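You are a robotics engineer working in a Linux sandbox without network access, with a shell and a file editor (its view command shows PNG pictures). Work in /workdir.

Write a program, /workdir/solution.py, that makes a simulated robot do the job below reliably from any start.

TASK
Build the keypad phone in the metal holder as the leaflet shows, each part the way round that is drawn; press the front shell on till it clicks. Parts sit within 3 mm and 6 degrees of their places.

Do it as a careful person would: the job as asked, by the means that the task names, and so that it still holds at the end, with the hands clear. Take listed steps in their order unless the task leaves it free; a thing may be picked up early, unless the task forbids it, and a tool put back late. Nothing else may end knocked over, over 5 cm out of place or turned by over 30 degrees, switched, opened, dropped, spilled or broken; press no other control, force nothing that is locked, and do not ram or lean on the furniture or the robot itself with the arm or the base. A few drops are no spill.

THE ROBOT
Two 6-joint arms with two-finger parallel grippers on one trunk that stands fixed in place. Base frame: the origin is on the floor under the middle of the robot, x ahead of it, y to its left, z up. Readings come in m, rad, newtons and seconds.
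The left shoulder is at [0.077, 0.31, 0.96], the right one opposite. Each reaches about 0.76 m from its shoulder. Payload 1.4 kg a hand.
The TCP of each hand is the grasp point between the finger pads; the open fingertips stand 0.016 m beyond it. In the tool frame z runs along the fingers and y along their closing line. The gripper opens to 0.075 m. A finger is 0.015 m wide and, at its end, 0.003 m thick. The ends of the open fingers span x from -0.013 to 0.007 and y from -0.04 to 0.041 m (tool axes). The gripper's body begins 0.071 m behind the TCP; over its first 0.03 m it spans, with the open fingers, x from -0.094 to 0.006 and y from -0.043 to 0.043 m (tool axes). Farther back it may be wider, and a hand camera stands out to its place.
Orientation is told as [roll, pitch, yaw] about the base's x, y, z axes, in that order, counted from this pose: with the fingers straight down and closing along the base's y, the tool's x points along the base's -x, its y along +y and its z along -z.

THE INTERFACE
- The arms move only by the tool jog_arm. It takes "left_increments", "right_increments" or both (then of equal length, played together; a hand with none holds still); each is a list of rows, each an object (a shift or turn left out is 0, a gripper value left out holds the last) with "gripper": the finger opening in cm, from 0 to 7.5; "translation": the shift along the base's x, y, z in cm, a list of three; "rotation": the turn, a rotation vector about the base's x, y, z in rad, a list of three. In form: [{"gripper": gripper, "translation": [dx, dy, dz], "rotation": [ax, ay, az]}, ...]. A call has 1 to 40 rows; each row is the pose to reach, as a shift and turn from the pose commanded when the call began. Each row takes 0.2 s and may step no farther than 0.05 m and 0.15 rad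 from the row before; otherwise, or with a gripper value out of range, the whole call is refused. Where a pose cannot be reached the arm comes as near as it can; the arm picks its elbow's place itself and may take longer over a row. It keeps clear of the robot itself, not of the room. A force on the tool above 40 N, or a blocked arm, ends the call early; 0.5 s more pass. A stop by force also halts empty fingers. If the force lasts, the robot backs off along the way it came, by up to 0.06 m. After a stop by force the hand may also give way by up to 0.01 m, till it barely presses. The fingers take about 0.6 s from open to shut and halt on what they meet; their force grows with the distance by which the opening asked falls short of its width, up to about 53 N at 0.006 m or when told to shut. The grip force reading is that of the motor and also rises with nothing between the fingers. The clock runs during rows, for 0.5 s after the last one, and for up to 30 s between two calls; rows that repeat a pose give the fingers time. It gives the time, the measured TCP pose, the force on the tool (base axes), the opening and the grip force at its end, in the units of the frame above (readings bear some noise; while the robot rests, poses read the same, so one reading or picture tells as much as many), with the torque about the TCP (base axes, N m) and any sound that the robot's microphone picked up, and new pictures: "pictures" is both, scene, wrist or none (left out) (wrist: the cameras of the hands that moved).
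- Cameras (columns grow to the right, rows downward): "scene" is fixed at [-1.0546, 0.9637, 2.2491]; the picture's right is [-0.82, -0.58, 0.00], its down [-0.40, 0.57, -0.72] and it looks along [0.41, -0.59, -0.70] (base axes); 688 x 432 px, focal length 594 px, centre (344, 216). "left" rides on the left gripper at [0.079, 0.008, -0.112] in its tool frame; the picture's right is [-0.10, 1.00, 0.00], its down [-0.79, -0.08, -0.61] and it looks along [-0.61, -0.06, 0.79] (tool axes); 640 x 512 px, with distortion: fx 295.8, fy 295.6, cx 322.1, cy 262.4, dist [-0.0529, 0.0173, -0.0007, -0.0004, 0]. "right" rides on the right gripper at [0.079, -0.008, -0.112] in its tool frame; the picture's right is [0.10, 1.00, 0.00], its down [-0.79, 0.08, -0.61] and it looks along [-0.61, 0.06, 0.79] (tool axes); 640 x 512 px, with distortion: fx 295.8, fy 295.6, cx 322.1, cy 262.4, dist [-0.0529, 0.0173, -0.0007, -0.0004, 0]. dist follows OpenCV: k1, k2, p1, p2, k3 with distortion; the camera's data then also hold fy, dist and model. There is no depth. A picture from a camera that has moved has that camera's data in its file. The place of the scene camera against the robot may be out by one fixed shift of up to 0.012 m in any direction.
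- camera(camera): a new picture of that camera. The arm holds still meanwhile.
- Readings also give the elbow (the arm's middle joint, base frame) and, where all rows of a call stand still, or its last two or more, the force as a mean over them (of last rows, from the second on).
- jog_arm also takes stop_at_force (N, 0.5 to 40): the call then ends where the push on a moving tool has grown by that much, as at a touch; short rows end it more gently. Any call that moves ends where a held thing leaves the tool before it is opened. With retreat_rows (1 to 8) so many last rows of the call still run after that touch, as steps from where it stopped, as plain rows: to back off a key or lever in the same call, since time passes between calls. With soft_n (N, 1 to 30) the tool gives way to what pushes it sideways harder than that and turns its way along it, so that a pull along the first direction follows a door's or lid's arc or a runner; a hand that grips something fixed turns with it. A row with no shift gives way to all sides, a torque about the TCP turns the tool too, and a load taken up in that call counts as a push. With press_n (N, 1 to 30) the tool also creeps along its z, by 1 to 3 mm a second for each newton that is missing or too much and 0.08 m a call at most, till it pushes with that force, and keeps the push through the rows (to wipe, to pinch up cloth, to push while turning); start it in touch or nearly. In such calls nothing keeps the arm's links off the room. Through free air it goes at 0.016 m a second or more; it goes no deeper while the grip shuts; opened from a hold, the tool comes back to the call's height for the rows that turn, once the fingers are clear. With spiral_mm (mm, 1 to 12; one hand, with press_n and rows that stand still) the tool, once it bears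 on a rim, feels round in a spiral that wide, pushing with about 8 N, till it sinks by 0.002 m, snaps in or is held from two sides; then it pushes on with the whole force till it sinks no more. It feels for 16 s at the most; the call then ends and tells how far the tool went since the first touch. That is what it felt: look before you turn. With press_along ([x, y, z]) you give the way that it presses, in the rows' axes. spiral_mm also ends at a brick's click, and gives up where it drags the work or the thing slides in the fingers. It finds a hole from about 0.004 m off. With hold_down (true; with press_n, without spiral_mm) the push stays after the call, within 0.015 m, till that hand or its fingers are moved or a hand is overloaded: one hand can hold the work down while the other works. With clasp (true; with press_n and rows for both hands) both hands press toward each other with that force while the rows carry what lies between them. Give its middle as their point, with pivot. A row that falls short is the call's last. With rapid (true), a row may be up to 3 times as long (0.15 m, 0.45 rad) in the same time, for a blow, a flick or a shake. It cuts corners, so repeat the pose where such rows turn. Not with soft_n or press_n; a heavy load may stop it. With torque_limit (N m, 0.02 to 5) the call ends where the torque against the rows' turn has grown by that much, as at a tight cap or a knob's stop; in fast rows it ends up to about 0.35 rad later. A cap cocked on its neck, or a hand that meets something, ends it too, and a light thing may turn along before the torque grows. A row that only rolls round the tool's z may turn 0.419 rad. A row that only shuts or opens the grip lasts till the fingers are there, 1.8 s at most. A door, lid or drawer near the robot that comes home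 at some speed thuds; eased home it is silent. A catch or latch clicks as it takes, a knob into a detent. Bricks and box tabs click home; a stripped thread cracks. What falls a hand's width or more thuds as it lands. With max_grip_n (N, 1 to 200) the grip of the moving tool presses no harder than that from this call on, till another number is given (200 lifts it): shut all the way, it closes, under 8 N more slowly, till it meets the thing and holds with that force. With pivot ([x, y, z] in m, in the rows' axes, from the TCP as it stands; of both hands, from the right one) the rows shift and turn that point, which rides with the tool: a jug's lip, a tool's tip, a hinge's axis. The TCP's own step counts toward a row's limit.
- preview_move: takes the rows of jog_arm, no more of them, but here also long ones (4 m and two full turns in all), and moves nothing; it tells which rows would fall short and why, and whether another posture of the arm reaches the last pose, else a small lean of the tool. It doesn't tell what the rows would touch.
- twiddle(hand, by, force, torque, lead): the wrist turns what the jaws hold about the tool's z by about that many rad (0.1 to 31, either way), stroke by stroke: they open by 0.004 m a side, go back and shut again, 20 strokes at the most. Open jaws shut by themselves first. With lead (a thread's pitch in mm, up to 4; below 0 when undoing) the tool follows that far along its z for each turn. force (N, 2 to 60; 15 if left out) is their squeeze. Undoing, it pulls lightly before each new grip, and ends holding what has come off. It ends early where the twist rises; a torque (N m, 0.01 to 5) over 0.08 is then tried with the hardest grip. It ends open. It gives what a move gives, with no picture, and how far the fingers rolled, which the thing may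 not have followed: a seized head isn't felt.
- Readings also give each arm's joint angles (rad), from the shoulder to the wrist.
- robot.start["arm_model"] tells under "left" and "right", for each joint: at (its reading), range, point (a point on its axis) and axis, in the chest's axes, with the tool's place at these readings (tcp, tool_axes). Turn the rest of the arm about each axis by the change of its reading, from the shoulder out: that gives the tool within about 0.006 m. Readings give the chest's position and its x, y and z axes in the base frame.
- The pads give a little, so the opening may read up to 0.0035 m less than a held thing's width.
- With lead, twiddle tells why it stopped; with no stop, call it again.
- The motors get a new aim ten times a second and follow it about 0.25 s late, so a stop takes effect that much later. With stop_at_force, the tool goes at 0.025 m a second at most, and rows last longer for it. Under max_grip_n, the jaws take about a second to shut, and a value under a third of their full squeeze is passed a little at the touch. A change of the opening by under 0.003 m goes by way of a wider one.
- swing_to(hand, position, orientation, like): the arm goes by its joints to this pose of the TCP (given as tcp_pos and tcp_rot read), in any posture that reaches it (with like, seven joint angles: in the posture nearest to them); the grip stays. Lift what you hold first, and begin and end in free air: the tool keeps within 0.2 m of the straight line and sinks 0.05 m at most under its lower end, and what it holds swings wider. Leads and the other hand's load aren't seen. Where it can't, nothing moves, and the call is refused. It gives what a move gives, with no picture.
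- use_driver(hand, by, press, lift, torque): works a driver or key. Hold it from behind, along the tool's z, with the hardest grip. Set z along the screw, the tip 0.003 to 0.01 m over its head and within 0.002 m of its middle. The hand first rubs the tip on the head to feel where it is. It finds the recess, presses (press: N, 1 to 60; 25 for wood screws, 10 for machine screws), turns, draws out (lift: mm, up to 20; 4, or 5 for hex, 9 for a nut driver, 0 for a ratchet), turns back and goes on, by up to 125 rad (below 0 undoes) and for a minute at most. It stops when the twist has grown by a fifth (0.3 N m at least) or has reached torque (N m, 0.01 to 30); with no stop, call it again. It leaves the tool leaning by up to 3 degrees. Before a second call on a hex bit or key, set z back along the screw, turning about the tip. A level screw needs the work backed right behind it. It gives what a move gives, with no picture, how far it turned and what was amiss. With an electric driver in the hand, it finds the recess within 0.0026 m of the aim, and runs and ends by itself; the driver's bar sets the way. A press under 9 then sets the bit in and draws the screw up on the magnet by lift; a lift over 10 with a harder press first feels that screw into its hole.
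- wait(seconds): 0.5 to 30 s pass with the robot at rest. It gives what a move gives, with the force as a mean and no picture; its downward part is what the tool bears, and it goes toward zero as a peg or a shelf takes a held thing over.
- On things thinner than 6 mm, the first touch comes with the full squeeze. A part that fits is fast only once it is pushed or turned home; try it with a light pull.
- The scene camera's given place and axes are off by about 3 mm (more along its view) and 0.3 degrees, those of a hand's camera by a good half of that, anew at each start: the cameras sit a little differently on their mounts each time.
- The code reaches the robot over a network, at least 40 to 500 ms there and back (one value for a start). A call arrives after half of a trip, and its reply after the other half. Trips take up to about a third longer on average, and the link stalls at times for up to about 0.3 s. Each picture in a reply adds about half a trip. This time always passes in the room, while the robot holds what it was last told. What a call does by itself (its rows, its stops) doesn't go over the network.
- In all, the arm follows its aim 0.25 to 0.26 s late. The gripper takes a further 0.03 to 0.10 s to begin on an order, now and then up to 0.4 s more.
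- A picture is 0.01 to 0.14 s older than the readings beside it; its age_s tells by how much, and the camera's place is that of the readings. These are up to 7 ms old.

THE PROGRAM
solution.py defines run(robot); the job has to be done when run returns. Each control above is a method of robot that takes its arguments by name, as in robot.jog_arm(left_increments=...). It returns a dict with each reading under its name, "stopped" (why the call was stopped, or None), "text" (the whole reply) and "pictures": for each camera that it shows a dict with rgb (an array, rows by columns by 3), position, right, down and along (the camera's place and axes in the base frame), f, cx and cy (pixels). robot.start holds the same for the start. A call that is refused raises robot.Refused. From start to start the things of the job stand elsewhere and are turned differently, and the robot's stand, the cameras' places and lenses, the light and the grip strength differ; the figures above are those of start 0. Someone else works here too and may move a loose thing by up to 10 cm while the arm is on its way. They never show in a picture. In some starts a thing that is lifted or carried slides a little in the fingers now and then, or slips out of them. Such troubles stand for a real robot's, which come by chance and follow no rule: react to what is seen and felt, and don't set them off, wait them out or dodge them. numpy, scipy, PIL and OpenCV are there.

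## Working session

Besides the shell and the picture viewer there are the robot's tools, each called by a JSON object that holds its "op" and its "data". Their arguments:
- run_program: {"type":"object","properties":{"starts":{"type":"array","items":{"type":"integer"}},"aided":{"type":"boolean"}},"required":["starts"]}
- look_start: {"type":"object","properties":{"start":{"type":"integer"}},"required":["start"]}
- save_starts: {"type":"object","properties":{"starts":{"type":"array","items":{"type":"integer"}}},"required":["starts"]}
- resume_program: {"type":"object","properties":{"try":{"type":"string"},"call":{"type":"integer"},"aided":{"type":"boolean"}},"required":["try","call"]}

Start 0 reads:
time: 0.0
left_tcp_pos: [0.2681, 0.456, 1.0186]
left_tcp_rot: [0.016, -0.003, 0.002]
left_ft_force: [-0.2, 0.3, -0.4]
left_wrist_torque: [0.03, 0.05, 0.04]
left_grip_width: 0.0749
left_finger_force: 0.0
left_joint angles: [-0.548, 0.091, 0.0, 1.576, 1.463, 1.583, -0.546]
left_elbow: [0.0981, 0.3229, 1.2231]
right_tcp_pos: [0.2576, -0.4713, 0.985]
right_tcp_rot: [-0.014, -0.002, 0.0]
right_ft_force: [1.0, 0.0, -0.6]
right_wrist_torque: [-0.03, 0.01, -0.02]
right_grip_width: 0.0749
right_finger_force: 0.1
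right_joint angles: [-0.611, 0.082, 0.0, 1.721, 1.33, 1.581, -0.611]
right_elbow: [0.094, -0.3241, 1.2229]
chest position: [0.0002, 0.0001, 0.96]
chest axes: [[1.0, 0.0, 0.0], [0.0, 1.0, 0.0], [0.0, 0.0, 1.0]]
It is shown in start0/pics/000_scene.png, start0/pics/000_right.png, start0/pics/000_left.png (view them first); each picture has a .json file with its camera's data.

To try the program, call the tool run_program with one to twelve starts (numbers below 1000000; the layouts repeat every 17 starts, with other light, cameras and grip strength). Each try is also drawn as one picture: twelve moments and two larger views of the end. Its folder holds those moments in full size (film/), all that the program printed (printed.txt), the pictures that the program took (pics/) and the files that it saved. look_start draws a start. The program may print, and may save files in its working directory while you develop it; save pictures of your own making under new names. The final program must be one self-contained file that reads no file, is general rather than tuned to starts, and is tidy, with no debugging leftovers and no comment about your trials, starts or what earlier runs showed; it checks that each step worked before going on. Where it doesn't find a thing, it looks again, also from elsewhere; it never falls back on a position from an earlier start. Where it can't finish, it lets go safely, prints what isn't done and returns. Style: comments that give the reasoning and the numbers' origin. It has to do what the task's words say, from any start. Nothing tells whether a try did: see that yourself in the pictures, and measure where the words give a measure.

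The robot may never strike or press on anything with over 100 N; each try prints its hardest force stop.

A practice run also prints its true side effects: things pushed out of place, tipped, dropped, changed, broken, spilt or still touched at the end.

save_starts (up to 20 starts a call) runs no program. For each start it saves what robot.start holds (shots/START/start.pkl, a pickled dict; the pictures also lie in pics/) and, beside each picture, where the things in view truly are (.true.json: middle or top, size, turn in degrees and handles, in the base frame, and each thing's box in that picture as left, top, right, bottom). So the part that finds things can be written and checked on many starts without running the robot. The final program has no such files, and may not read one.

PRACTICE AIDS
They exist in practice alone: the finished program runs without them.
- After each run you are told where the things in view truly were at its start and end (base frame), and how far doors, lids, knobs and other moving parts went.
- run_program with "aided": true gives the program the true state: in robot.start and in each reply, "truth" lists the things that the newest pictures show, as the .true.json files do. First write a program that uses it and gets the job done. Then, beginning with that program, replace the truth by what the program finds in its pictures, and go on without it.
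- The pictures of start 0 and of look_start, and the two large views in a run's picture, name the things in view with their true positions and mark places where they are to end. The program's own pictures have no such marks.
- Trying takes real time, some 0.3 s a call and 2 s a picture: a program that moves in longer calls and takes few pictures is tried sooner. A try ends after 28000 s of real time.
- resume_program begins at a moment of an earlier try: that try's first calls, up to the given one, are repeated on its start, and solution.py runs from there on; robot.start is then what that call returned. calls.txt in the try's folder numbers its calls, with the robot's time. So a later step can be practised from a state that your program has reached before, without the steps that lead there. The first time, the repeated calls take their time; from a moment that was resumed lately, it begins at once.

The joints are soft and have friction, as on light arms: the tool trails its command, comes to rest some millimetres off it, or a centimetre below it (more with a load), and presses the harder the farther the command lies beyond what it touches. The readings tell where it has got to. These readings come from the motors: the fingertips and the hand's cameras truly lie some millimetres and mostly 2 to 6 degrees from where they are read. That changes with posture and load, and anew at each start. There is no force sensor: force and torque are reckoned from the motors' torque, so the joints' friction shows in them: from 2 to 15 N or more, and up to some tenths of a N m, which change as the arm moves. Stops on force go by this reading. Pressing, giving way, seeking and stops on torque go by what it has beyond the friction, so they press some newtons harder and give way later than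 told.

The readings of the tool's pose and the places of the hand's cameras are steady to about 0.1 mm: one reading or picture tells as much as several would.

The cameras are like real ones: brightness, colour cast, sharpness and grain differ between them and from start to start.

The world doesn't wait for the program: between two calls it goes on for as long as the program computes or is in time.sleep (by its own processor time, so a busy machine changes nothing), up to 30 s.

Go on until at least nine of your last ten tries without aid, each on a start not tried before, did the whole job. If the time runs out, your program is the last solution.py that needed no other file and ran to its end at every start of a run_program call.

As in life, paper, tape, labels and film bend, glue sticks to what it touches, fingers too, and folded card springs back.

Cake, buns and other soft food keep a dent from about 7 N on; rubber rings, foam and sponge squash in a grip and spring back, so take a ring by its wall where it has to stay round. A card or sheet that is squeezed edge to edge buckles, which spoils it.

```bash
cd /workdir; ls -laR . | head -50; cat start0/pics/*.json; nproc; free -g; python3 -c "import cv2, scipy, numpy; print(cv2.__version__, scipy.__version__, numpy.__version__)"
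```

```text
.:
total 16
drwxr-xr-x  4 agent agent 4096 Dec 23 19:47 .
drwxr-xr-x 22 root  root  4096 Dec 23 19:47 ..
drwxr-xr-x  2 agent agent 4096 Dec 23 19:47 pics
drwxr-xr-x  3 agent agent 4096 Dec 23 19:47 start0

./pics:
total 8
drwxr-xr-x 2 agent agent 4096 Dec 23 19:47 .
drwxr-xr-x 4 agent agent 4096 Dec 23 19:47 ..

./start0:
total 12
drwxr-xr-x 3 agent agent 4096 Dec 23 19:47 .
drwxr-xr-x 4 agent agent 4096 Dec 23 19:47 ..
drwxr-xr-x 2 agent agent 4096 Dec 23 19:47 pics

./start0/pics:
total 1380
drwxr-xr-x 2 agent agent   4096 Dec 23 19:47 .
drwxr-xr-x 3 agent agent   4096 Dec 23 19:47 ..
-rw-r--r-- 1 agent agent    278 Jan  1  1970 000_left.json
-rw-r--r-- 1 agent agent 425221 Jan  1  1970 000_left.png
-rw-r--r-- 1 agent agent    279 Jan  1  1970 000_right.json
-rw-r--r-- 1 agent agent 504294 Jan  1  1970 000_right.png
-rw-r--r-- 1 agent agent    199 Jan  1  1970 000_scene.json
-rw-r--r-- 1 agent agent 455938 Jan  1  1970 000_scene.png
{"position": [0.1885, 0.4619, 1.1311], "right": [0.0966, 0.9952, 0.0169], "down": [0.7847, -0.0867, 0.6137], "along": [0.6123, -0.0461, -0.7894], "f": 295.8, "cx": 322.1, "cy": 262.4, "fy": 295.6, "dist": [-0.0529, 0.0173, -0.0007, -0.0004, 0], "model": "radial", "age_s": 0.11}{"position": [0.1782, -0.4762, 1.0976], "right": [-0.0979, 0.9951, -0.0141], "down": [0.7857, 0.0859, 0.6126], "along": [0.6108, 0.049, -0.7902], "f": 295.8, "cx": 322.1, "cy": 262.4, "fy": 295.6, "dist": [-0.0529, 0.0173, -0.0007, -0.0004, 0], "model": "radial", "age_s": 0.093}{"position": [-1.0546, 0.9637, 2.2491], "right": [-0.8181, -0.5751, 0.0], "down": [-0.3998, 0.5687, -0.7188], "along": [0.4134, -0.588, -0.6952], "f": 593.5, "cx": 344.0, "cy": 216.0, "age_s": 0.088}2
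               total        used        free      shared  buff/cache   available
Mem:               3           0           3           0           0           3
Swap:              0           0           0
4.12.0 1.16.1 2.3.5
```

View /workdir/start0/pics/000_scene.png

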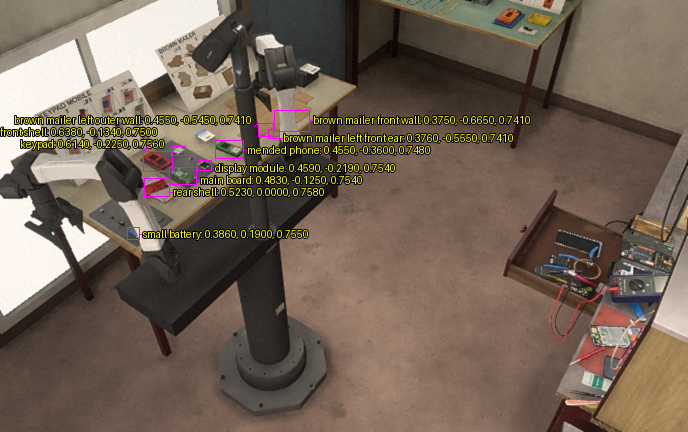

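View /workdir/start0/pics/000_right.png

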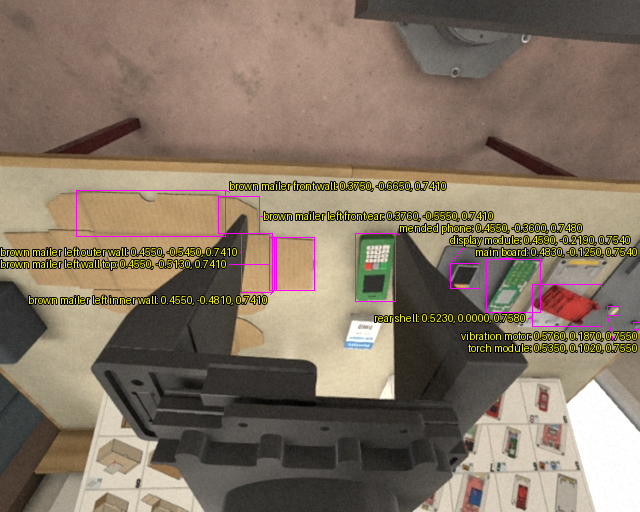

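View /workdir/start0/pics/000_left.png

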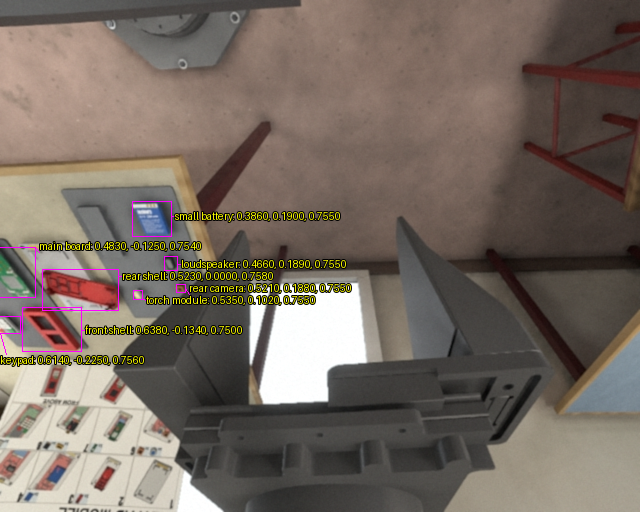

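{"op": "save_starts", "data": {"starts": [0,1,2,3,4,5,6,7,8,9,10,11,12,13,14,15,16]}}

```text
shots/0: start.pkl, pics/000_scene.true.json, pics/000_right.true.json, pics/000_left.true.json
shots/1: start.pkl, pics/000_scene.true.json, pics/000_right.true.json, pics/000_left.true.json
shots/2: start.pkl, pics/000_scene.true.json, pics/000_right.true.json, pics/000_left.true.json
shots/3: start.pkl, pics/000_scene.true.json, pics/000_right.true.json, pics/000_left.true.json
shots/4: start.pkl, pics/000_scene.true.json, pics/000_right.true.json, pics/000_left.true.json
shots/5: start.pkl, pics/000_scene.true.json, pics/000_right.true.json, pics/000_left.true.json
shots/6: start.pkl, pics/000_scene.true.json, pics/000_right.true.json, pics/000_left.true.json
shots/7: start.pkl, pics/000_scene.true.json, pics/000_right.true.json, pics/000_left.true.json
shots/8: start.pkl, pics/000_scene.true.json, pics/000_right.true.json, pics/000_left.true.json
shots/9: start.pkl, pics/000_scene.true.json, pics/000_right.true.json, pics/000_left.true.json
shots/10: start.pkl, pics/000_scene.true.json, pics/000_right.true.json, pics/000_left.true.json
shots/11: start.pkl, pics/000_scene.true.json, pics/000_right.true.json, pics/000_left.true.json
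shots/12: start.pkl, pics/000_scene.true.json, pics/000_right.true.json, pics/000_left.true.json
shots/13: start.pkl, pics/000_scene.true.json, pics/000_right.true.json, pics/000_left.true.json
shots/14: start.pkl, pics/000_scene.true.json, pics/000_right.true.json, pics/000_left.true.json
shots/15: start.pkl, pics/000_scene.true.json, pics/000_right.true.json, pics/000_left.true.json
shots/16: start.pkl, pics/000_scene.true.json, pics/000_right.true.json, pics/000_left.true.json
```

```bash
cd /workdir; ls -R shots/0; cat shots/0/pics/000_scene.true.json; echo; cat shots/0/pics/000_left.true.json; python3 -c "
import pickle
d=pickle.load(open('shots/0/start.pkl','rb'))
for k,v in d.items():
    if k=='pictures':
        for c,p in v.items(): print(c,{a:(b if a!='rgb' else b.shape) for a,b in p.items()})
    else: print(k,':',v)
"
```

```text
shots/0:
pics
start.pkl

shots/0/pics:
000_left.json
000_left.png
000_left.true.json
000_right.json
000_right.png
000_right.true.json
000_scene.json
000_scene.png
000_scene.true.json
{"time_s": 0.0, "things": [{"name": "rear shell", "centre": [0.523, 0.0, 0.758], "size": [0.052, 0.122, 0.012], "yaw": 158.0, "tilt": 4, "foot_top_z": [0.75, 0.766], "box": [144, 178, 169, 196]}, {"name": "small battery", "centre": [0.386, 0.19, 0.755], "size": [0.036, 0.052, 0.007], "yaw": 89.0, "tilt": 0, "foot_top_z": [0.752, 0.759], "box": [127, 227, 139, 239]}, {"name": "loudspeaker", "centre": [0.466, 0.189, 0.755], "size": [0.024, 0.013, 0.007], "yaw": -1.0, "tilt": 0, "foot_top_z": [0.752, 0.759]}, {"name": "rear camera", "centre": [0.521, 0.188, 0.755], "size": [0.012, 0.012, 0.007], "yaw": -91.0, "tilt": 0, "foot_top_z": [0.752, 0.759]}, {"name": "vibration motor", "centre": [0.576, 0.187, 0.755], "size": [0.012, 0.012, 0.007], "yaw": -91.0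, "tilt": 0, "foot_top_z": [0.752, 0.759]}, {"name": "torch module", "centre": [0.535, 0.102, 0.755], "size": [0.016, 0.008, 0.007], "yaw": -1.0, "tilt": 0, "foot_top_z": [0.752, 0.759]}, {"name": "main board", "centre": [0.483, -0.125, 0.754], "size": [0.041, 0.111, 0.003], "yaw": -92.0, "tilt": 0, "foot_top_z": [0.752, 0.755], "box": [169, 167, 196, 184]}, {"name": "display module", "centre": [0.459, -0.219, 0.754], "size": [0.035, 0.043, 0.005], "yaw": 88.0, "tilt": 0, "foot_top_z": [0.752, 0.757], "box": [197, 160, 211, 170]}, {"name": "keypad", "centre": [0.614, -0.225, 0.756], "size": [0.036, 0.046, 0.008], "yaw": -92.0, "tilt": 0, "foot_top_z": [0.752, 0.76], "box": [171, 146, 185, 155]}, {"name": "front shell", "centre": [0.638, -0.134, 0.75], "size": [0.052, 0.122, 0.013], "yaw": -92.0, "tilt": 0, "foot_top_z": [0.744, 0.757], "box": [143, 151, 172, 171]}, {"name": "brown mailer left front ear", "centre": [0.376, -0.555, 0.741], "handles": [[0.38, -0.538, 0.741]], "moves": "turns", "axis": [1.0, 0.0, 0.0], "pivot": [0.374, -0.578, 0.741], "now": -0.0, "shut_open": [90.0, 0.0], "box": [268, 129, 279, 138]}, {"name": "brown mailer left inner wall", "centre": [0.455, -0.481, 0.741], "handles": [[0.455, -0.46, 0.741]], "moves": "turns", "axis": [1.0, 0.0, 0.0], "pivot": [0.455, -0.509, 0.741], "now": -0.0, "shut_open": [90.0, 0.0]}, {"name": "brown mailer left wall top", "centre": [0.455, -0.513, 0.741], "moves": "turns", "axis": [1.0, 0.0, 0.0], "pivot": [0.455, -0.516, 0.741], "now": -0.0, "shut_open": [90.0, 0.0]}, {"name": "mended phone", "centre": [0.455, -0.36, 0.748], "size": [0.05, 0.118, 0.017], "yaw": -86.0, "tilt": 0, "foot_top_z": [0.74, 0.757], "box": [215, 140, 243, 158]}, {"name": "brown mailer left outer wall", "centre": [0.455, -0.545, 0.741], "moves":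 "turns", "axis": [1.0, 0.0, 0.0], "pivot": [0.455, -0.574, 0.741], "now": -0.0, "shut_open": [90.0, 0.0], "box": [258, 123, 273, 136]}, {"name": "brown mailer front wall", "centre": [0.375, -0.665, 0.741], "moves": "turns", "axis": [0.0, 1.0, 0.0], "pivot": [0.404, -0.665, 0.741], "now": 0.0, "shut_open": [90.0, 0.0], "box": [274, 110, 309, 131]}]}
{"time_s": 0.0, "things": [{"name": "rear shell", "centre": [0.523, 0.0, 0.758], "size": [0.052, 0.122, 0.012], "yaw": 158.0, "tilt": 4, "foot_top_z": [0.75, 0.766], "box": [42, 269, 118, 310]}, {"name": "small battery", "centre": [0.386, 0.19, 0.755], "size": [0.036, 0.052, 0.007], "yaw": 89.0, "tilt": 0, "foot_top_z": [0.752, 0.759], "box": [132, 201, 171, 236]}, {"name": "loudspeaker", "centre": [0.466, 0.189, 0.755], "size": [0.024, 0.013, 0.007], "yaw": -1.0, "tilt": 0, "foot_top_z": [0.752, 0.759], "box": [164, 256, 177, 270]}, {"name": "rear camera", "centre": [0.521, 0.188, 0.755], "size": [0.012, 0.012, 0.007], "yaw": -91.0, "tilt": 0, "foot_top_z": [0.752, 0.759], "box": [176, 284, 185, 292]}, {"name": "vibration motor", "centre": [0.576, 0.187, 0.755], "size": [0.012, 0.012, 0.007], "yaw": -91.0, "tilt": 0, "foot_top_z": [0.752, 0.759]}, {"name": "torch module", "centre": [0.535, 0.102, 0.755], "size": [0.016, 0.008, 0.007], "yaw": -1.0, "tilt": 0, "foot_top_z": [0.752, 0.759], "box": [133, 290, 142, 299]}, {"name": "main board", "centre": [0.483, -0.125, 0.754], "size": [0.041, 0.111, 0.003], "yaw": -92.0, "tilt": 0, "foot_top_z": [0.752, 0.755], "box": [-8, 247, 35, 297]}, {"name": "display module", "centre": [0.459, -0.219, 0.754], "size": [0.035, 0.043, 0.005], "yaw": 88.0, "tilt": 0, "foot_top_z": [0.752, 0.757]}, {"name": "keypad", "centre": [0.614, -0.225, 0.756], "size": [0.036, 0.046, 0.008], "yaw": -92.0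, "tilt": 0, "foot_top_z": [0.752, 0.76], "box": [-8, 316, 20, 333]}, {"name": "front shell", "centre": [0.638, -0.134, 0.75], "size": [0.052, 0.122, 0.013], "yaw": -92.0, "tilt": 0, "foot_top_z": [0.744, 0.757], "box": [22, 307, 81, 351]}, {"name": "brown mailer left front ear", "centre": [0.376, -0.555, 0.741], "handles": [[0.38, -0.538, 0.741]], "moves": "turns", "axis": [1.0, 0.0, 0.0], "pivot": [0.374, -0.578, 0.741], "now": -0.0, "shut_open": [90.0, 0.0]}, {"name": "brown mailer left inner wall", "centre": [0.455, -0.481, 0.741], "handles": [[0.455, -0.46, 0.741]], "moves": "turns", "axis": [1.0, 0.0, 0.0], "pivot": [0.455, -0.509, 0.741], "now": -0.0, "shut_open": [90.0, 0.0]}, {"name": "brown mailer left wall top", "centre": [0.455, -0.513, 0.741], "moves": "turns", "axis": [1.0, 0.0, 0.0], "pivot": [0.455, -0.516, 0.741], "now": -0.0, "shut_open": [90.0, 0.0]}, {"name": "mended phone", "centre": [0.455, -0.36, 0.748], "size": [0.05, 0.118, 0.017], "yaw": -86.0, "tilt": 0, "foot_top_z": [0.74, 0.757]}, {"name": "brown mailer left outer wall", "centre": [0.455, -0.545, 0.741], "moves": "turns", "axis": [1.0, 0.0, 0.0], "pivot": [0.455, -0.574, 0.741], "now": -0.0, "shut_open": [90.0, 0.0]}, {"name": "brown mailer front wall", "centre": [0.375, -0.665, 0.741], "moves": "turns", "axis": [0.0, 1.0, 0.0], "pivot": [0.404, -0.665, 0.741], "now": 0.0, "shut_open": [90.0, 0.0]}]}stopped : None
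text : time: 0.0
left_tcp_pos: [0.2681, 0.456, 1.0186]
left_tcp_rot: [0.016, -0.003, 0.002]
left_ft_force: [-0.2, 0.3, -0.4]
left_wrist_torque: [0.03, 0.05, 0.04]
left_grip_width: 0.0749
left_finger_force: 0.0
left_joint angles: [-0.548, 0.091, 0.0, 1.576, 1.463, 1.583, -0.546]
left_elbow: [0.0981, 0.3229, 1.2231]
right_tcp_pos: [0.2576, -0.4713, 0.985]
right_tcp_rot: [-0.014, -0.002, 0.0]
right_ft_force: [1.0, 0.0, -0.6]
right_wrist_torque: [-0.03, 0.01, -0.02]
right_grip_width: 0.0749
right_finger_force: 0.1
right_joint angles: [-0.611, 0.082, 0.0, 1.721, 1.33, 1.581, -0.611]
right_elbow: [0.094, -0.3241, 1.2229]
chest position: [0.0002, 0.0001, 0.96]
chest axes: [[1.0, 0.0, 0.0], [0.0, 1.0, 0.0], [0.0, 0.0, 1.0]]
time : 0.0
left_tcp_pos : [0.2681, 0.456, 1.0186]
left_tcp_rot : [0.016, -0.003, 0.002]
left_ft_force : [-0.2, 0.3, -0.4]
left_wrist_torque : [0.03, 0.05, 0.04]
left_grip_width : 0.0749
left_finger_force : 0.0
left_joint angles : [-0.548, 0.091, 0.0, 1.576, 1.463, 1.583, -0.546]
left_elbow : [0.0981, 0.3229, 1.2231]
right_tcp_pos : [0.2576, -0.4713, 0.985]
right_tcp_rot : [-0.014, -0.002, 0.0]
right_ft_force : [1.0, 0.0, -0.6]
right_wrist_torque : [-0.03, 0.01, -0.02]
right_grip_width : 0.0749
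right_finger_force : 0.1
right_joint angles : [-0.611, 0.082, 0.0, 1.721, 1.33, 1.581, -0.611]
right_elbow : [0.094, -0.3241, 1.2229]
chest position : [0.0002, 0.0001, 0.96]
chest axes : [[1.0, 0.0, 0.0], [0.0, 1.0, 0.0], [0.0, 0.0, 1.0]]
scene {'position': array([-1.0546,  0.9637,  2.2491]), 'right': array([-0.8181, -0.5751,  0.    ]), 'down': array([-0.3998,  0.5687, -0.7188]), 'along': array([ 0.4134, -0.588 , -0.6952]), 'f': 593.5, 'cx': 344.0, 'cy': 216.0, 'age_s': 0.088, 'rgb': (432, 688, 3)}
right {'position': array([ 0.1782, -0.4762,  1.0976]), 'right': array([-0.0979,  0.9951, -0.0141]), 'down': array([0.7857, 0.0859, 0.6126]), 'along': array([ 0.6108,  0.049 , -0.7902]), 'f': 295.8, 'cx': 322.1, 'cy': 262.4, 'fy': 295.6, 'dist': array([-0.0529,  0.0173, -0.0007, -0.0004,  0.    ]), 'model': 'radial', 'age_s': 0.093, 'rgb': (512, 640, 3)}
left {'position': array([0.1885, 0.4619, 1.1311]), 'right': array([0.0966, 0.9952, 0.0169]), 'down': array([ 0.7847, -0.0867,  0.6137]), 'along': array([ 0.6123, -0.0461, -0.7894]), 'f': 295.8, 'cx': 322.1, 'cy': 262.4, 'fy': 295.6, 'dist': array([-0.0529,  0.0173, -0.0007, -0.0004,  0.    ]), 'model': 'radial', 'age_s': 0.11, 'rgb': (512, 640, 3)}
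arm_model : {'left': {'at': [-0.54821, 0.09111, 0.0, 1.57533, 1.46311, 1.58249, -0.54716], 'range': [[-2.58309, 3.01942], [-1.53589, 2.05949], [0.0, 0.0], [0.03491, 3.05433], [-1.53589, 1.53589], [0.03491, 3.10669], [-2.05949, 2.05949]], 'point': [[0.06, 0.3, -0.0409], [0.0771, 0.3104, 0.0], [0.0771, 0.3104, 0.0], [0.0976, 0.3229, 0.2629], [0.3106, 0.453, 0.2992], [0.3451, 0.4741, 0.2257], [0.3115, 0.4541, 0.1899]], 'axis': [[0.0, 0.0, -1.0], [-0.5211, 0.8535, 0.0], [0.0, 0.0, 0.0], [-0.5211, 0.8535, 0.0], [-0.5211, 0.8535, 0.0], [0.8534, 0.5211, 0.0121], [-0.0042, -0.0163, 0.9999]], 'slides': [False, False, False, False, False, False, False], 'tcp': [0.2681, 0.4561, 0.0588], 'tool_axes': [[-1.0, -0.0011, -0.0042], [-0.0012, 0.9999, 0.0163], [0.0042, 0.0163, -0.9999]]}, 'right': {'at': [-0.61017, 0.08151, 0.0, 1.72002, 1.32977, 1.58109, -0.61104], 'range': [[-2.58309, 3.01942], [-1.53589, 2.05949], [0.0, 0.0], [0.03491, 3.05433], [-1.53589, 1.53589], [0.03491, 3.10669], [-2.05949, 2.05949]], 'point': [[0.06, -0.3, -0.0409], [0.0764, -0.3114, 0.0], [0.0764, -0.3114, 0.0], [0.094, -0.3238, 0.2631], [0.3008, -0.4683, 0.2655], [0.3337, -0.4914, 0.1919], [0.3014, -0.4692, 0.1562]], 'axis': [[0.0, 0.0, 1.0], [0.573, 0.8196, 0.0], [0.0, 0.0, 0.0], [0.573, 0.8196, 0.0], [0.573, 0.8196, 0.0], [-0.8195, 0.573, -0.0102], [0.0024, -0.0143, -0.9999]], 'slides': [False, False, False, False, False, False, False], 'tcp': [0.2578, -0.4712, 0.0251], 'tool_axes': [[-1.0, -0.0008, -0.0024], [-0.0008, 0.9999, -0.0143], [0.0024, -0.0143, -0.9999]]}}
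```

```bash
cd /workdir; python3 -c "
import json,glob
for s in range(17):
    th={}
    for c in ['scene','left','right']:
        for t in json.load(open(f'shots/{s}/pics/000_{c}.true.json'))['things']:
            th[t['name']]=t
    print('--- start',s)
    for n,t in th.items():
        if 'mailer' in n and 'size' not in t: continue
        print('  ',n,t['centre'],t.get('size'),t.get('yaw'),t.get('tilt'),t.get('foot_top_z'))
"
python3 -c "
from PIL import Image
for c in ['scene','left','right']:
    ims=[Image.open(f'/workdir/shots/{s}/pics/000_{c}.png') for s in range(17)]
    w,h=ims[0].size
    for k in range(0,17,6):
        M=Image.new('RGB',(w*3,h*2))
        for i,im in enumerate(ims[k:k+6]): M.paste(im,((i%3)*w,(i//3)*h))
        M.save(f'/tmp/m_{c}_{k}.png')
"
```

```text
--- start 0
   rear shell [0.523, 0.0, 0.758] [0.052, 0.122, 0.012] 158.0 4 [0.75, 0.766]
   small battery [0.386, 0.19, 0.755] [0.036, 0.052, 0.007] 89.0 0 [0.752, 0.759]
   loudspeaker [0.466, 0.189, 0.755] [0.024, 0.013, 0.007] -1.0 0 [0.752, 0.759]
   rear camera [0.521, 0.188, 0.755] [0.012, 0.012, 0.007] -91.0 0 [0.752, 0.759]
   vibration motor [0.576, 0.187, 0.755] [0.012, 0.012, 0.007] -91.0 0 [0.752, 0.759]
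   torch module [0.535, 0.102, 0.755] [0.016, 0.008, 0.007] -1.0 0 [0.752, 0.759]
   main board [0.483, -0.125, 0.754] [0.041, 0.111, 0.003] -92.0 0 [0.752, 0.755]
   display module [0.459, -0.219, 0.754] [0.035, 0.043, 0.005] 88.0 0 [0.752, 0.757]
   keypad [0.614, -0.225, 0.756] [0.036, 0.046, 0.008] -92.0 0 [0.752, 0.76]
   front shell [0.638, -0.134, 0.75] [0.052, 0.122, 0.013] -92.0 0 [0.744, 0.757]
   mended phone [0.455, -0.36, 0.748] [0.05, 0.118, 0.017] -86.0 0 [0.74, 0.757]
--- start 1
   rear shell [0.515, 0.049, 0.76] [0.052, 0.122, 0.012] 103.0 0 [0.754, 0.766]
   small battery [0.421, 0.293, 0.755] [0.036, 0.052, 0.007] 90.0 0 [0.752, 0.759]
   rear camera [0.556, 0.293, 0.755] [0.012, 0.012, 0.007] -90.0 0 [0.752, 0.759]
   vibration motor [0.611, 0.292, 0.755] [0.012, 0.012, 0.007] -90.0 0 [0.752, 0.759]
   torch module [0.571, 0.208, 0.755] [0.016, 0.008, 0.007] 0.0 0 [0.752, 0.759]
   main board [0.421, -0.042, 0.754] [0.041, 0.111, 0.003] -94.0 0 [0.752, 0.755]
   display module [0.394, -0.136, 0.754] [0.035, 0.043, 0.005] 86.0 0 [0.752, 0.757]
   earpiece [0.469, -0.141, 0.754] [0.014, 0.007, 0.005] -94.0 0 [0.752, 0.757]
   keypad [0.549, -0.147, 0.756] [0.036, 0.046, 0.008] -94.0 0 [0.752, 0.76]
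   front shell [0.575, -0.056, 0.75] [0.052, 0.122, 0.013] -94.0 0 [0.744, 0.757]
   brown mailer [0.455, -0.565, 0.741] [0.181, 0.103, 0.003] -90.0 0 [0.74, 0.743]
--- start 2
   rear shell [0.445, -0.077, 0.759] [0.052, 0.122, 0.012] -68.0 3 [0.75, 0.768]
   small battery [0.322, 0.137, 0.755] [0.036, 0.052, 0.007] 85.0 0 [0.752, 0.759]
   loudspeaker [0.401, 0.131, 0.755] [0.024, 0.013, 0.007] -5.0 0 [0.752, 0.759]
   rear camera [0.456, 0.126, 0.755] [0.012, 0.012, 0.007] -95.0 0 [0.752, 0.759]
   vibration motor [0.511, 0.122, 0.755] [0.012, 0.012, 0.007] -95.0 0 [0.752, 0.759]
   torch module [0.464, 0.04, 0.755] [0.016, 0.008, 0.007] -5.0 0 [0.752, 0.759]
   main board [0.335, -0.215, 0.754] [0.041, 0.111, 0.003] -88.0 0 [0.752, 0.755]
   display module [0.319, -0.31, 0.754] [0.035, 0.043, 0.005] 92.0 0 [0.752, 0.757]
   earpiece [0.394, -0.307, 0.754] [0.014, 0.007, 0.005] -88.0 0 [0.752, 0.757]
   keypad [0.474, -0.304, 0.756] [0.036, 0.046, 0.008] -88.0 0 [0.752, 0.76]
   front shell [0.49, -0.211, 0.75] [0.052, 0.122, 0.013] -88.0 0 [0.744, 0.757]
   parts rest [0.408, 0.085, 0.746] [0.17, 0.27, 0.012] -95.0 0 [0.74, 0.752]
   mended phone [0.355, -0.41, 0.748] [0.05, 0.118, 0.017] -86.0 0 [0.74, 0.757]
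--- start 3
   rear shell [0.346, -0.048, 0.759] [0.052, 0.122, 0.012] -3.0 0 [0.753, 0.766]
   small battery [0.315, 0.24, 0.755] [0.036, 0.052, 0.007] 90.0 0 [0.752, 0.759]
   loudspeaker [0.395, 0.24, 0.755] [0.024, 0.013, 0.007] 0.0 0 [0.752, 0.759]
   rear camera [0.45, 0.24, 0.755] [0.012, 0.012, 0.007] -90.0 0 [0.752, 0.759]
   vibration motor [0.505, 0.24, 0.755] [0.012, 0.012, 0.007] -90.0 0 [0.752, 0.759]
   torch module [0.465, 0.155, 0.755] [0.016, 0.008, 0.007] 0.0 0 [0.752, 0.759]
   main board [0.33, -0.087, 0.754] [0.041, 0.111, 0.003] -92.0 1 [0.752, 0.756]
   display module [0.307, -0.181, 0.754] [0.035, 0.043, 0.005] 88.0 0 [0.752, 0.757]
   earpiece [0.382, -0.183, 0.754] [0.014, 0.007, 0.005] -92.0 0 [0.752, 0.757]
   keypad [0.462, -0.186, 0.756] [0.036, 0.046, 0.008] -92.0 0 [0.752, 0.76]
   front shell [0.485, -0.095, 0.75] [0.052, 0.122, 0.013] -92.0 0 [0.744, 0.757]
   parts rest [0.408, -0.139, 0.746] [0.17, 0.29, 0.012] -92.0 0 [0.74, 0.752]
   mended phone [0.355, -0.31, 0.748] [0.05, 0.118, 0.017] -86.0 0 [0.74, 0.757]
   boxed charger [0.495, -0.31, 0.749] [0.052, 0.074, 0.019] -95.0 0 [0.74, 0.759]
--- start 4
   rear shell [0.429, -0.018, 0.755] [0.052, 0.122, 0.012] 91.0 20 [0.74, 0.769]
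   small battery [0.282, 0.238, 0.755] [0.036, 0.052, 0.007] 87.0 0 [0.752, 0.759]
   loudspeaker [0.361, 0.234, 0.755] [0.024, 0.013, 0.007] -3.0 0 [0.752, 0.759]
   rear camera [0.416, 0.232, 0.755] [0.012, 0.012, 0.007] -93.0 0 [0.752, 0.759]
   vibration motor [0.471, 0.23, 0.755] [0.012, 0.012, 0.007] -93.0 0 [0.752, 0.759]
   torch module [0.428, 0.146, 0.755] [0.016, 0.008, 0.007] -3.0 0 [0.752, 0.759]
   main board [0.354, -0.104, 0.754] [0.041, 0.111, 0.003] -97.0 0 [0.752, 0.755]
   display module [0.322, -0.195, 0.754] [0.035, 0.043, 0.005] 83.0 0 [0.752, 0.757]
   earpiece [0.396, -0.205, 0.754] [0.014, 0.007, 0.005] -97.0 0 [0.752, 0.757]
   keypad [0.476, -0.215, 0.756] [0.036, 0.046, 0.008] -97.0 0 [0.752, 0.76]
   front shell [0.507, -0.126, 0.75] [0.052, 0.122, 0.013] -97.0 0 [0.744, 0.757]
   parts rest [0.369, 0.189, 0.746] [0.17, 0.27, 0.012] -93.0 0 [0.74, 0.752]
   mended phone [0.355, -0.31, 0.748] [0.05, 0.118, 0.017] -86.0 0 [0.74, 0.757]
   boxed charger [0.495, -0.31, 0.749] [0.052, 0.074, 0.019] -95.0 0 [0.74, 0.759]
--- start 5
   rear shell [0.395, 0.026, 0.759] [0.052, 0.122, 0.012] -18.0 1 [0.752, 0.767]
   small battery [0.344, 0.168, 0.755] [0.036, 0.052, 0.007] 93.0 0 [0.752, 0.759]
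   loudspeaker [0.424, 0.172, 0.755] [0.024, 0.013, 0.007] 3.0 0 [0.752, 0.759]
   rear camera [0.479, 0.175, 0.755] [0.012, 0.012, 0.007] -87.0 0 [0.752, 0.759]
   vibration motor [0.534, 0.178, 0.755] [0.012, 0.012, 0.007] -87.0 0 [0.752, 0.759]
   torch module [0.499, 0.091, 0.755] [0.016, 0.008, 0.007] 3.0 0 [0.752, 0.759]
   main board [0.389, -0.163, 0.754] [0.041, 0.111, 0.003] -88.0 0 [0.752, 0.755]
   display module [0.371, -0.259, 0.754] [0.035, 0.043, 0.005] 92.0 0 [0.752, 0.757]
   earpiece [0.446, -0.257, 0.754] [0.014, 0.007, 0.005] -88.0 0 [0.752, 0.757]
   keypad [0.526, -0.255, 0.756] [0.036, 0.046, 0.008] -88.0 0 [0.752, 0.76]
   front shell [0.519, -0.149, 0.75] [0.052, 0.122, 0.013] 97.0 0 [0.744, 0.757]
   mended phone [0.405, -0.36, 0.748] [0.05, 0.118, 0.017] -86.0 0 [0.74, 0.757]
--- start 6
   rear shell [0.33, 0.092, 0.758] [0.052, 0.122, 0.012] -75.0 11 [0.74, 0.776]
   small battery [0.315, 0.29, 0.755] [0.036, 0.052, 0.007] 90.0 0 [0.752, 0.759]
   loudspeaker [0.395, 0.29, 0.755] [0.024, 0.013, 0.007] 0.0 0 [0.752, 0.759]
   rear camera [0.45, 0.29, 0.755] [0.012, 0.012, 0.007] -90.0 0 [0.752, 0.759]
   torch module [0.465, 0.205, 0.755] [0.016, 0.008, 0.007] 0.0 0 [0.752, 0.759]
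   main board [0.326, -0.044, 0.754] [0.041, 0.111, 0.003] -97.0 0 [0.752, 0.755]
   display module [0.295, -0.136, 0.754] [0.035, 0.043, 0.005] 83.0 0 [0.752, 0.757]
   earpiece [0.369, -0.145, 0.754] [0.014, 0.007, 0.005] -97.0 0 [0.752, 0.757]
   keypad [0.449, -0.155, 0.756] [0.036, 0.046, 0.008] -97.0 0 [0.752, 0.76]
   front shell [0.484, -0.043, 0.75] [0.052, 0.122, 0.013] 62.0 0 [0.744, 0.757]
   parts rest [0.405, 0.245, 0.746] [0.17, 0.27, 0.012] -90.0 0 [0.74, 0.752]
--- start 7
   rear shell [0.413, 0.231, 0.758] [0.052, 0.122, 0.012] 103.0 0 [0.752, 0.764]
   small battery [0.345, 0.324, 0.755] [0.036, 0.052, 0.007] 94.0 0 [0.752, 0.759]
   loudspeaker [0.424, 0.329, 0.755] [0.024, 0.013, 0.007] 4.0 0 [0.752, 0.759]
   rear camera [0.479, 0.333, 0.755] [0.012, 0.012, 0.007] -86.0 0 [0.752, 0.759]
   vibration motor [0.534, 0.337, 0.755] [0.012, 0.012, 0.007] -86.0 0 [0.752, 0.759]
   torch module [0.5, 0.25, 0.755] [0.016, 0.008, 0.007] 4.0 0 [0.752, 0.759]
   main board [0.409, 0.019, 0.754] [0.041, 0.111, 0.003] -101.0 0 [0.752, 0.755]
   display module [0.371, -0.07, 0.754] [0.035, 0.043, 0.005] 79.0 0 [0.752, 0.757]
   earpiece [0.445, -0.085, 0.754] [0.014, 0.007, 0.005] -101.0 0 [0.752, 0.757]
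   keypad [0.524, -0.1, 0.756] [0.036, 0.046, 0.008] -101.0 0 [0.752, 0.76]
   front shell [0.545, 0.008, 0.75] [0.052, 0.122, 0.013] 110.0 0 [0.744, 0.757]
--- start 8
   rear shell [0.439, -0.028, 0.757] [0.052, 0.122, 0.012] 82.0 15 [0.743, 0.771]
   small battery [0.365, 0.14, 0.755] [0.036, 0.052, 0.007] 90.0 0 [0.752, 0.759]
   loudspeaker [0.445, 0.14, 0.755] [0.024, 0.013, 0.007] 0.0 0 [0.752, 0.759]
   rear camera [0.5, 0.14, 0.755] [0.012, 0.012, 0.007] -90.0 0 [0.752, 0.759]
   vibration motor [0.555, 0.14, 0.755] [0.012, 0.012, 0.007] -90.0 0 [0.752, 0.759]
   torch module [0.515, 0.055, 0.755] [0.016, 0.008, 0.007] 0.0 0 [0.752, 0.759]
   main board [0.408, -0.218, 0.754] [0.041, 0.111, 0.003] -93.0 0 [0.752, 0.755]
   display module [0.383, -0.311, 0.754] [0.035, 0.043, 0.005] 87.0 0 [0.752, 0.757]
   earpiece [0.458, -0.315, 0.754] [0.014, 0.007, 0.005] -93.0 0 [0.752, 0.757]
   keypad [0.538, -0.32, 0.756] [0.036, 0.046, 0.008] -93.0 0 [0.752, 0.76]
   front shell [0.563, -0.229, 0.75] [0.052, 0.122, 0.013] -93.0 0 [0.744, 0.757]
   parts rest [0.455, 0.095, 0.746] [0.17, 0.27, 0.012] -90.0 0 [0.74, 0.752]
   mended phone [0.405, -0.41, 0.748] [0.05, 0.118, 0.017] -86.0 0 [0.74, 0.757]
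   boxed charger [0.545, -0.41, 0.749] [0.052, 0.074, 0.019] -95.0 0 [0.74, 0.759]
--- start 9
   rear shell [0.462, -0.035, 0.759] [0.052, 0.122, 0.012] -91.0 3 [0.75, 0.768]
   small battery [0.436, 0.175, 0.755] [0.036, 0.052, 0.007] 92.0 0 [0.752, 0.759]
   loudspeaker [0.516, 0.178, 0.755] [0.024, 0.013, 0.007] 2.0 0 [0.752, 0.759]
   rear camera [0.571, 0.179, 0.755] [0.012, 0.012, 0.007] -88.0 0 [0.752, 0.759]
   vibration motor [0.626, 0.181, 0.755] [0.012, 0.012, 0.007] -88.0 0 [0.752, 0.759]
   torch module [0.589, 0.095, 0.755] [0.016, 0.008, 0.007] 2.0 0 [0.752, 0.759]
   main board [0.406, -0.147, 0.754] [0.041, 0.111, 0.003] -89.0 0 [0.752, 0.755]
   display module [0.387, -0.242, 0.754] [0.035, 0.043, 0.005] 91.0 0 [0.752, 0.757]
   earpiece [0.462, -0.241, 0.754] [0.014, 0.007, 0.005] -89.0 0 [0.752, 0.757]
   keypad [0.542, -0.239, 0.756] [0.036, 0.046, 0.008] -89.0 0 [0.752, 0.76]
   front shell [0.561, -0.147, 0.75] [0.052, 0.122, 0.013] -89.0 0 [0.744, 0.757]
--- start 10
   rear shell [0.375, 0.131, 0.758] [0.052, 0.122, 0.012] 166.0 4 [0.75, 0.767]
   small battery [0.315, 0.34, 0.755] [0.036, 0.052, 0.007] 90.0 0 [0.752, 0.759]
   loudspeaker [0.395, 0.34, 0.755] [0.024, 0.013, 0.007] 0.0 0 [0.752, 0.759]
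   rear camera [0.45, 0.34, 0.755] [0.012, 0.012, 0.007] -90.0 0 [0.752, 0.759]
   vibration motor [0.505, 0.34, 0.755] [0.012, 0.012, 0.007] -90.0 0 [0.752, 0.759]
   torch module [0.465, 0.255, 0.755] [0.016, 0.008, 0.007] 0.0 0 [0.752, 0.759]
   main board [0.372, -0.01, 0.754] [0.041, 0.111, 0.003] -85.0 0 [0.752, 0.755]
   display module [0.359, -0.106, 0.754] [0.035, 0.043, 0.005] 95.0 0 [0.752, 0.757]
   earpiece [0.434, -0.1, 0.754] [0.014, 0.007, 0.005] -85.0 0 [0.752, 0.757]
   keypad [0.514, -0.094, 0.756] [0.036, 0.046, 0.008] -85.0 0 [0.752, 0.76]
   front shell [0.526, 0.0, 0.75] [0.052, 0.122, 0.013] -85.0 0 [0.744, 0.757]
--- start 11
   rear shell [0.465, -0.03, 0.76] [0.052, 0.122, 0.012] 179.0 0 [0.754, 0.766]
   small battery [0.288, 0.185, 0.755] [0.036, 0.052, 0.007] 92.0 0 [0.752, 0.759]
   loudspeaker [0.368, 0.187, 0.755] [0.024, 0.013, 0.007] 2.0 0 [0.752, 0.759]
   rear camera [0.423, 0.189, 0.755] [0.012, 0.012, 0.007] -88.0 0 [0.752, 0.759]
   vibration motor [0.478, 0.191, 0.755] [0.012, 0.012, 0.007] -88.0 0 [0.752, 0.759]
   torch module [0.441, 0.105, 0.755] [0.016, 0.008, 0.007] 2.0 0 [0.752, 0.759]
   main board [0.314, -0.145, 0.754] [0.041, 0.111, 0.003] -94.0 0 [0.752, 0.755]
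   display module [0.287, -0.239, 0.754] [0.035, 0.043, 0.005] 86.0 0 [0.752, 0.757]
   earpiece [0.362, -0.244, 0.754] [0.014, 0.007, 0.005] -94.0 0 [0.752, 0.757]
   keypad [0.442, -0.25, 0.756] [0.036, 0.046, 0.008] -94.0 0 [0.752, 0.76]
   front shell [0.468, -0.159, 0.75] [0.052, 0.122, 0.013] -94.0 0 [0.744, 0.757]
--- start 12
   rear shell [0.397, 0.088, 0.76] [0.052, 0.122, 0.012] -51.0 0 [0.754, 0.766]
   small battery [0.315, 0.29, 0.755] [0.036, 0.052, 0.007] 90.0 0 [0.752, 0.759]
   loudspeaker [0.395, 0.29, 0.755] [0.024, 0.013, 0.007] 0.0 0 [0.752, 0.759]
   rear camera [0.45, 0.29, 0.755] [0.012, 0.012, 0.007] -90.0 0 [0.752, 0.759]
   vibration motor [0.505, 0.29, 0.755] [0.012, 0.012, 0.007] -90.0 0 [0.752, 0.759]
   torch module [0.465, 0.205, 0.755] [0.016, 0.008, 0.007] 0.0 0 [0.752, 0.759]
   main board [0.33, -0.035, 0.754] [0.041, 0.111, 0.003] -90.0 0 [0.752, 0.755]
   display module [0.31, -0.13, 0.754] [0.035, 0.043, 0.005] 90.0 0 [0.752, 0.757]
   earpiece [0.385, -0.13, 0.754] [0.014, 0.007, 0.005] -90.0 0 [0.752, 0.757]
   keypad [0.465, -0.13, 0.756] [0.036, 0.046, 0.008] -90.0 0 [0.752, 0.76]
   front shell [0.544, 0.022, 0.749] [0.052, 0.122, 0.013] 103.0 4 [0.74, 0.758]
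   parts rest [0.405, 0.245, 0.746] [0.17, 0.27, 0.012] -90.0 0 [0.74, 0.752]
   mended phone [0.355, -0.26, 0.748] [0.05, 0.118, 0.017] -86.0 0 [0.74, 0.757]
   boxed charger [0.495, -0.26, 0.749] [0.052, 0.074, 0.019] -95.0 0 [0.74, 0.759]
--- start 13
   rear shell [0.271, 0.03, 0.757] [0.052, 0.122, 0.012] -108.0 10 [0.74, 0.774]
   small battery [0.265, 0.24, 0.755] [0.036, 0.052, 0.007] 90.0 0 [0.752, 0.759]
   loudspeaker [0.345, 0.24, 0.755] [0.024, 0.013, 0.007] 0.0 0 [0.752, 0.759]
   rear camera [0.4, 0.24, 0.755] [0.012, 0.012, 0.007] -90.0 0 [0.752, 0.759]
   vibration motor [0.455, 0.24, 0.755] [0.012, 0.012, 0.007] -90.0 0 [0.752, 0.759]
   torch module [0.415, 0.155, 0.755] [0.016, 0.008, 0.007] 0.0 0 [0.752, 0.759]
   main board [0.25, -0.12, 0.754] [0.041, 0.111, 0.003] -92.0 0 [0.752, 0.755]
   display module [0.227, -0.215, 0.754] [0.035, 0.043, 0.005] 88.0 0 [0.752, 0.757]
   earpiece [0.302, -0.217, 0.754] [0.014, 0.007, 0.005] -92.0 0 [0.752, 0.757]
   keypad [0.382, -0.22, 0.756] [0.036, 0.046, 0.008] -92.0 0 [0.752, 0.76]
   front shell [0.399, -0.102, 0.75] [0.052, 0.122, 0.013] -98.0 0 [0.744, 0.757]
   parts rest [0.355, 0.195, 0.746] [0.17, 0.27, 0.012] -90.0 0 [0.74, 0.752]
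   mended phone [0.305, -0.31, 0.748] [0.05, 0.118, 0.017] -86.0 0 [0.74, 0.757]
   boxed charger [0.445, -0.31, 0.749] [0.052, 0.074, 0.019] -95.0 0 [0.74, 0.759]
   leaflet [0.664, -0.068, 0.873] [0.42, 0.193, 0.265] -88.0 0 [0.74, 1.005]
--- start 14
   rear shell [0.311, -0.122, 0.758] [0.052, 0.122, 0.012] -137.0 2 [0.75, 0.766]
   small battery [0.3, 0.171, 0.755] [0.036, 0.052, 0.007] 92.0 0 [0.752, 0.759]
   loudspeaker [0.38, 0.174, 0.755] [0.024, 0.013, 0.007] 2.0 0 [0.752, 0.759]
   rear camera [0.435, 0.176, 0.755] [0.012, 0.012, 0.007] -88.0 0 [0.752, 0.759]
   vibration motor [0.49, 0.178, 0.755] [0.012, 0.012, 0.007] -88.0 0 [0.752, 0.759]
   torch module [0.453, 0.091, 0.755] [0.016, 0.008, 0.007] 2.0 0 [0.752, 0.759]
   main board [0.296, -0.154, 0.754] [0.041, 0.111, 0.003] -88.0 3 [0.752, 0.757]
   display module [0.28, -0.249, 0.754] [0.035, 0.043, 0.005] 92.0 0 [0.752, 0.757]
   earpiece [0.355, -0.247, 0.754] [0.014, 0.007, 0.005] -88.0 0 [0.752, 0.757]
   keypad [0.435, -0.244, 0.756] [0.036, 0.046, 0.008] -88.0 0 [0.752, 0.76]
   front shell [0.468, -0.18, 0.75] [0.052, 0.122, 0.013] 97.0 0 [0.744, 0.757]
   parts rest [0.378, -0.201, 0.746] [0.17, 0.29, 0.012] -88.0 0 [0.74, 0.752]
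   mended phone [0.305, -0.36, 0.748] [0.05, 0.118, 0.017] -86.0 0 [0.74, 0.757]
   boxed charger [0.445, -0.36, 0.749] [0.052, 0.074, 0.019] -95.0 0 [0.74, 0.759]
--- start 15
   rear shell [0.323, 0.138, 0.758] [0.052, 0.122, 0.012] 109.0 0 [0.752, 0.764]
   small battery [0.313, 0.219, 0.755] [0.036, 0.052, 0.007] 96.0 0 [0.752, 0.759]
   loudspeaker [0.393, 0.227, 0.755] [0.024, 0.013, 0.007] 6.0 0 [0.752, 0.759]
   rear camera [0.447, 0.233, 0.755] [0.012, 0.012, 0.007] -84.0 0 [0.752, 0.759]
   vibration motor [0.502, 0.238, 0.755] [0.012, 0.012, 0.007] -84.0 0 [0.752, 0.759]
   torch module [0.471, 0.15, 0.755] [0.016, 0.008, 0.007] 6.0 0 [0.752, 0.759]
   main board [0.334, -0.084, 0.754] [0.041, 0.111, 0.003] -90.0 0 [0.752, 0.755]
   display module [0.313, -0.179, 0.754] [0.035, 0.043, 0.005] 90.0 0 [0.752, 0.757]
   earpiece [0.388, -0.179, 0.754] [0.014, 0.007, 0.005] -90.0 0 [0.752, 0.757]
   keypad [0.468, -0.18, 0.756] [0.036, 0.046, 0.008] -90.0 0 [0.752, 0.76]
   front shell [0.476, -0.074, 0.75] [0.052, 0.122, 0.013] 70.0 0 [0.744, 0.757]
   parts rest [0.407, 0.183, 0.746] [0.17, 0.27, 0.012] -84.0 0 [0.74, 0.752]
   mended phone [0.355, -0.31, 0.748] [0.05, 0.118, 0.017] -86.0 0 [0.74, 0.757]
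   boxed charger [0.495, -0.31, 0.749] [0.052, 0.074, 0.019] -95.0 0 [0.74, 0.759]
--- start 16
   rear shell [0.46, -0.114, 0.758] [0.052, 0.122, 0.012] -177.0 0 [0.752, 0.764]
   small battery [0.401, 0.167, 0.755] [0.036, 0.052, 0.007] 92.0 0 [0.752, 0.759]
   loudspeaker [0.481, 0.17, 0.755] [0.024, 0.013, 0.007] 2.0 0 [0.752, 0.759]
   rear camera [0.536, 0.172, 0.755] [0.012, 0.012, 0.007] -88.0 0 [0.752, 0.759]
   vibration motor [0.591, 0.174, 0.755] [0.012, 0.012, 0.007] -88.0 0 [0.752, 0.759]
   torch module [0.554, 0.088, 0.755] [0.016, 0.008, 0.007] 2.0 0 [0.752, 0.759]
   main board [0.43, -0.135, 0.754] [0.041, 0.111, 0.003] -90.0 0 [0.752, 0.755]
   display module [0.41, -0.23, 0.754] [0.035, 0.043, 0.005] 90.0 0 [0.752, 0.757]
   earpiece [0.485, -0.23, 0.754] [0.014, 0.007, 0.005] -90.0 0 [0.752, 0.757]
   keypad [0.565, -0.23, 0.756] [0.036, 0.046, 0.008] -90.0 0 [0.752, 0.76]
   front shell [0.574, -0.169, 0.75] [0.052, 0.122, 0.013] 93.0 0 [0.744, 0.757]
   parts rest [0.493, 0.126, 0.746] [0.17, 0.27, 0.012] -88.0 0 [0.74, 0.752]
   mended phone [0.455, -0.36, 0.748] [0.05, 0.118, 0.017] -86.0 0 [0.74, 0.757]
   boxed charger [0.595, -0.36, 0.749] [0.052, 0.074, 0.019] -95.0 0 [0.74, 0.759]
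```

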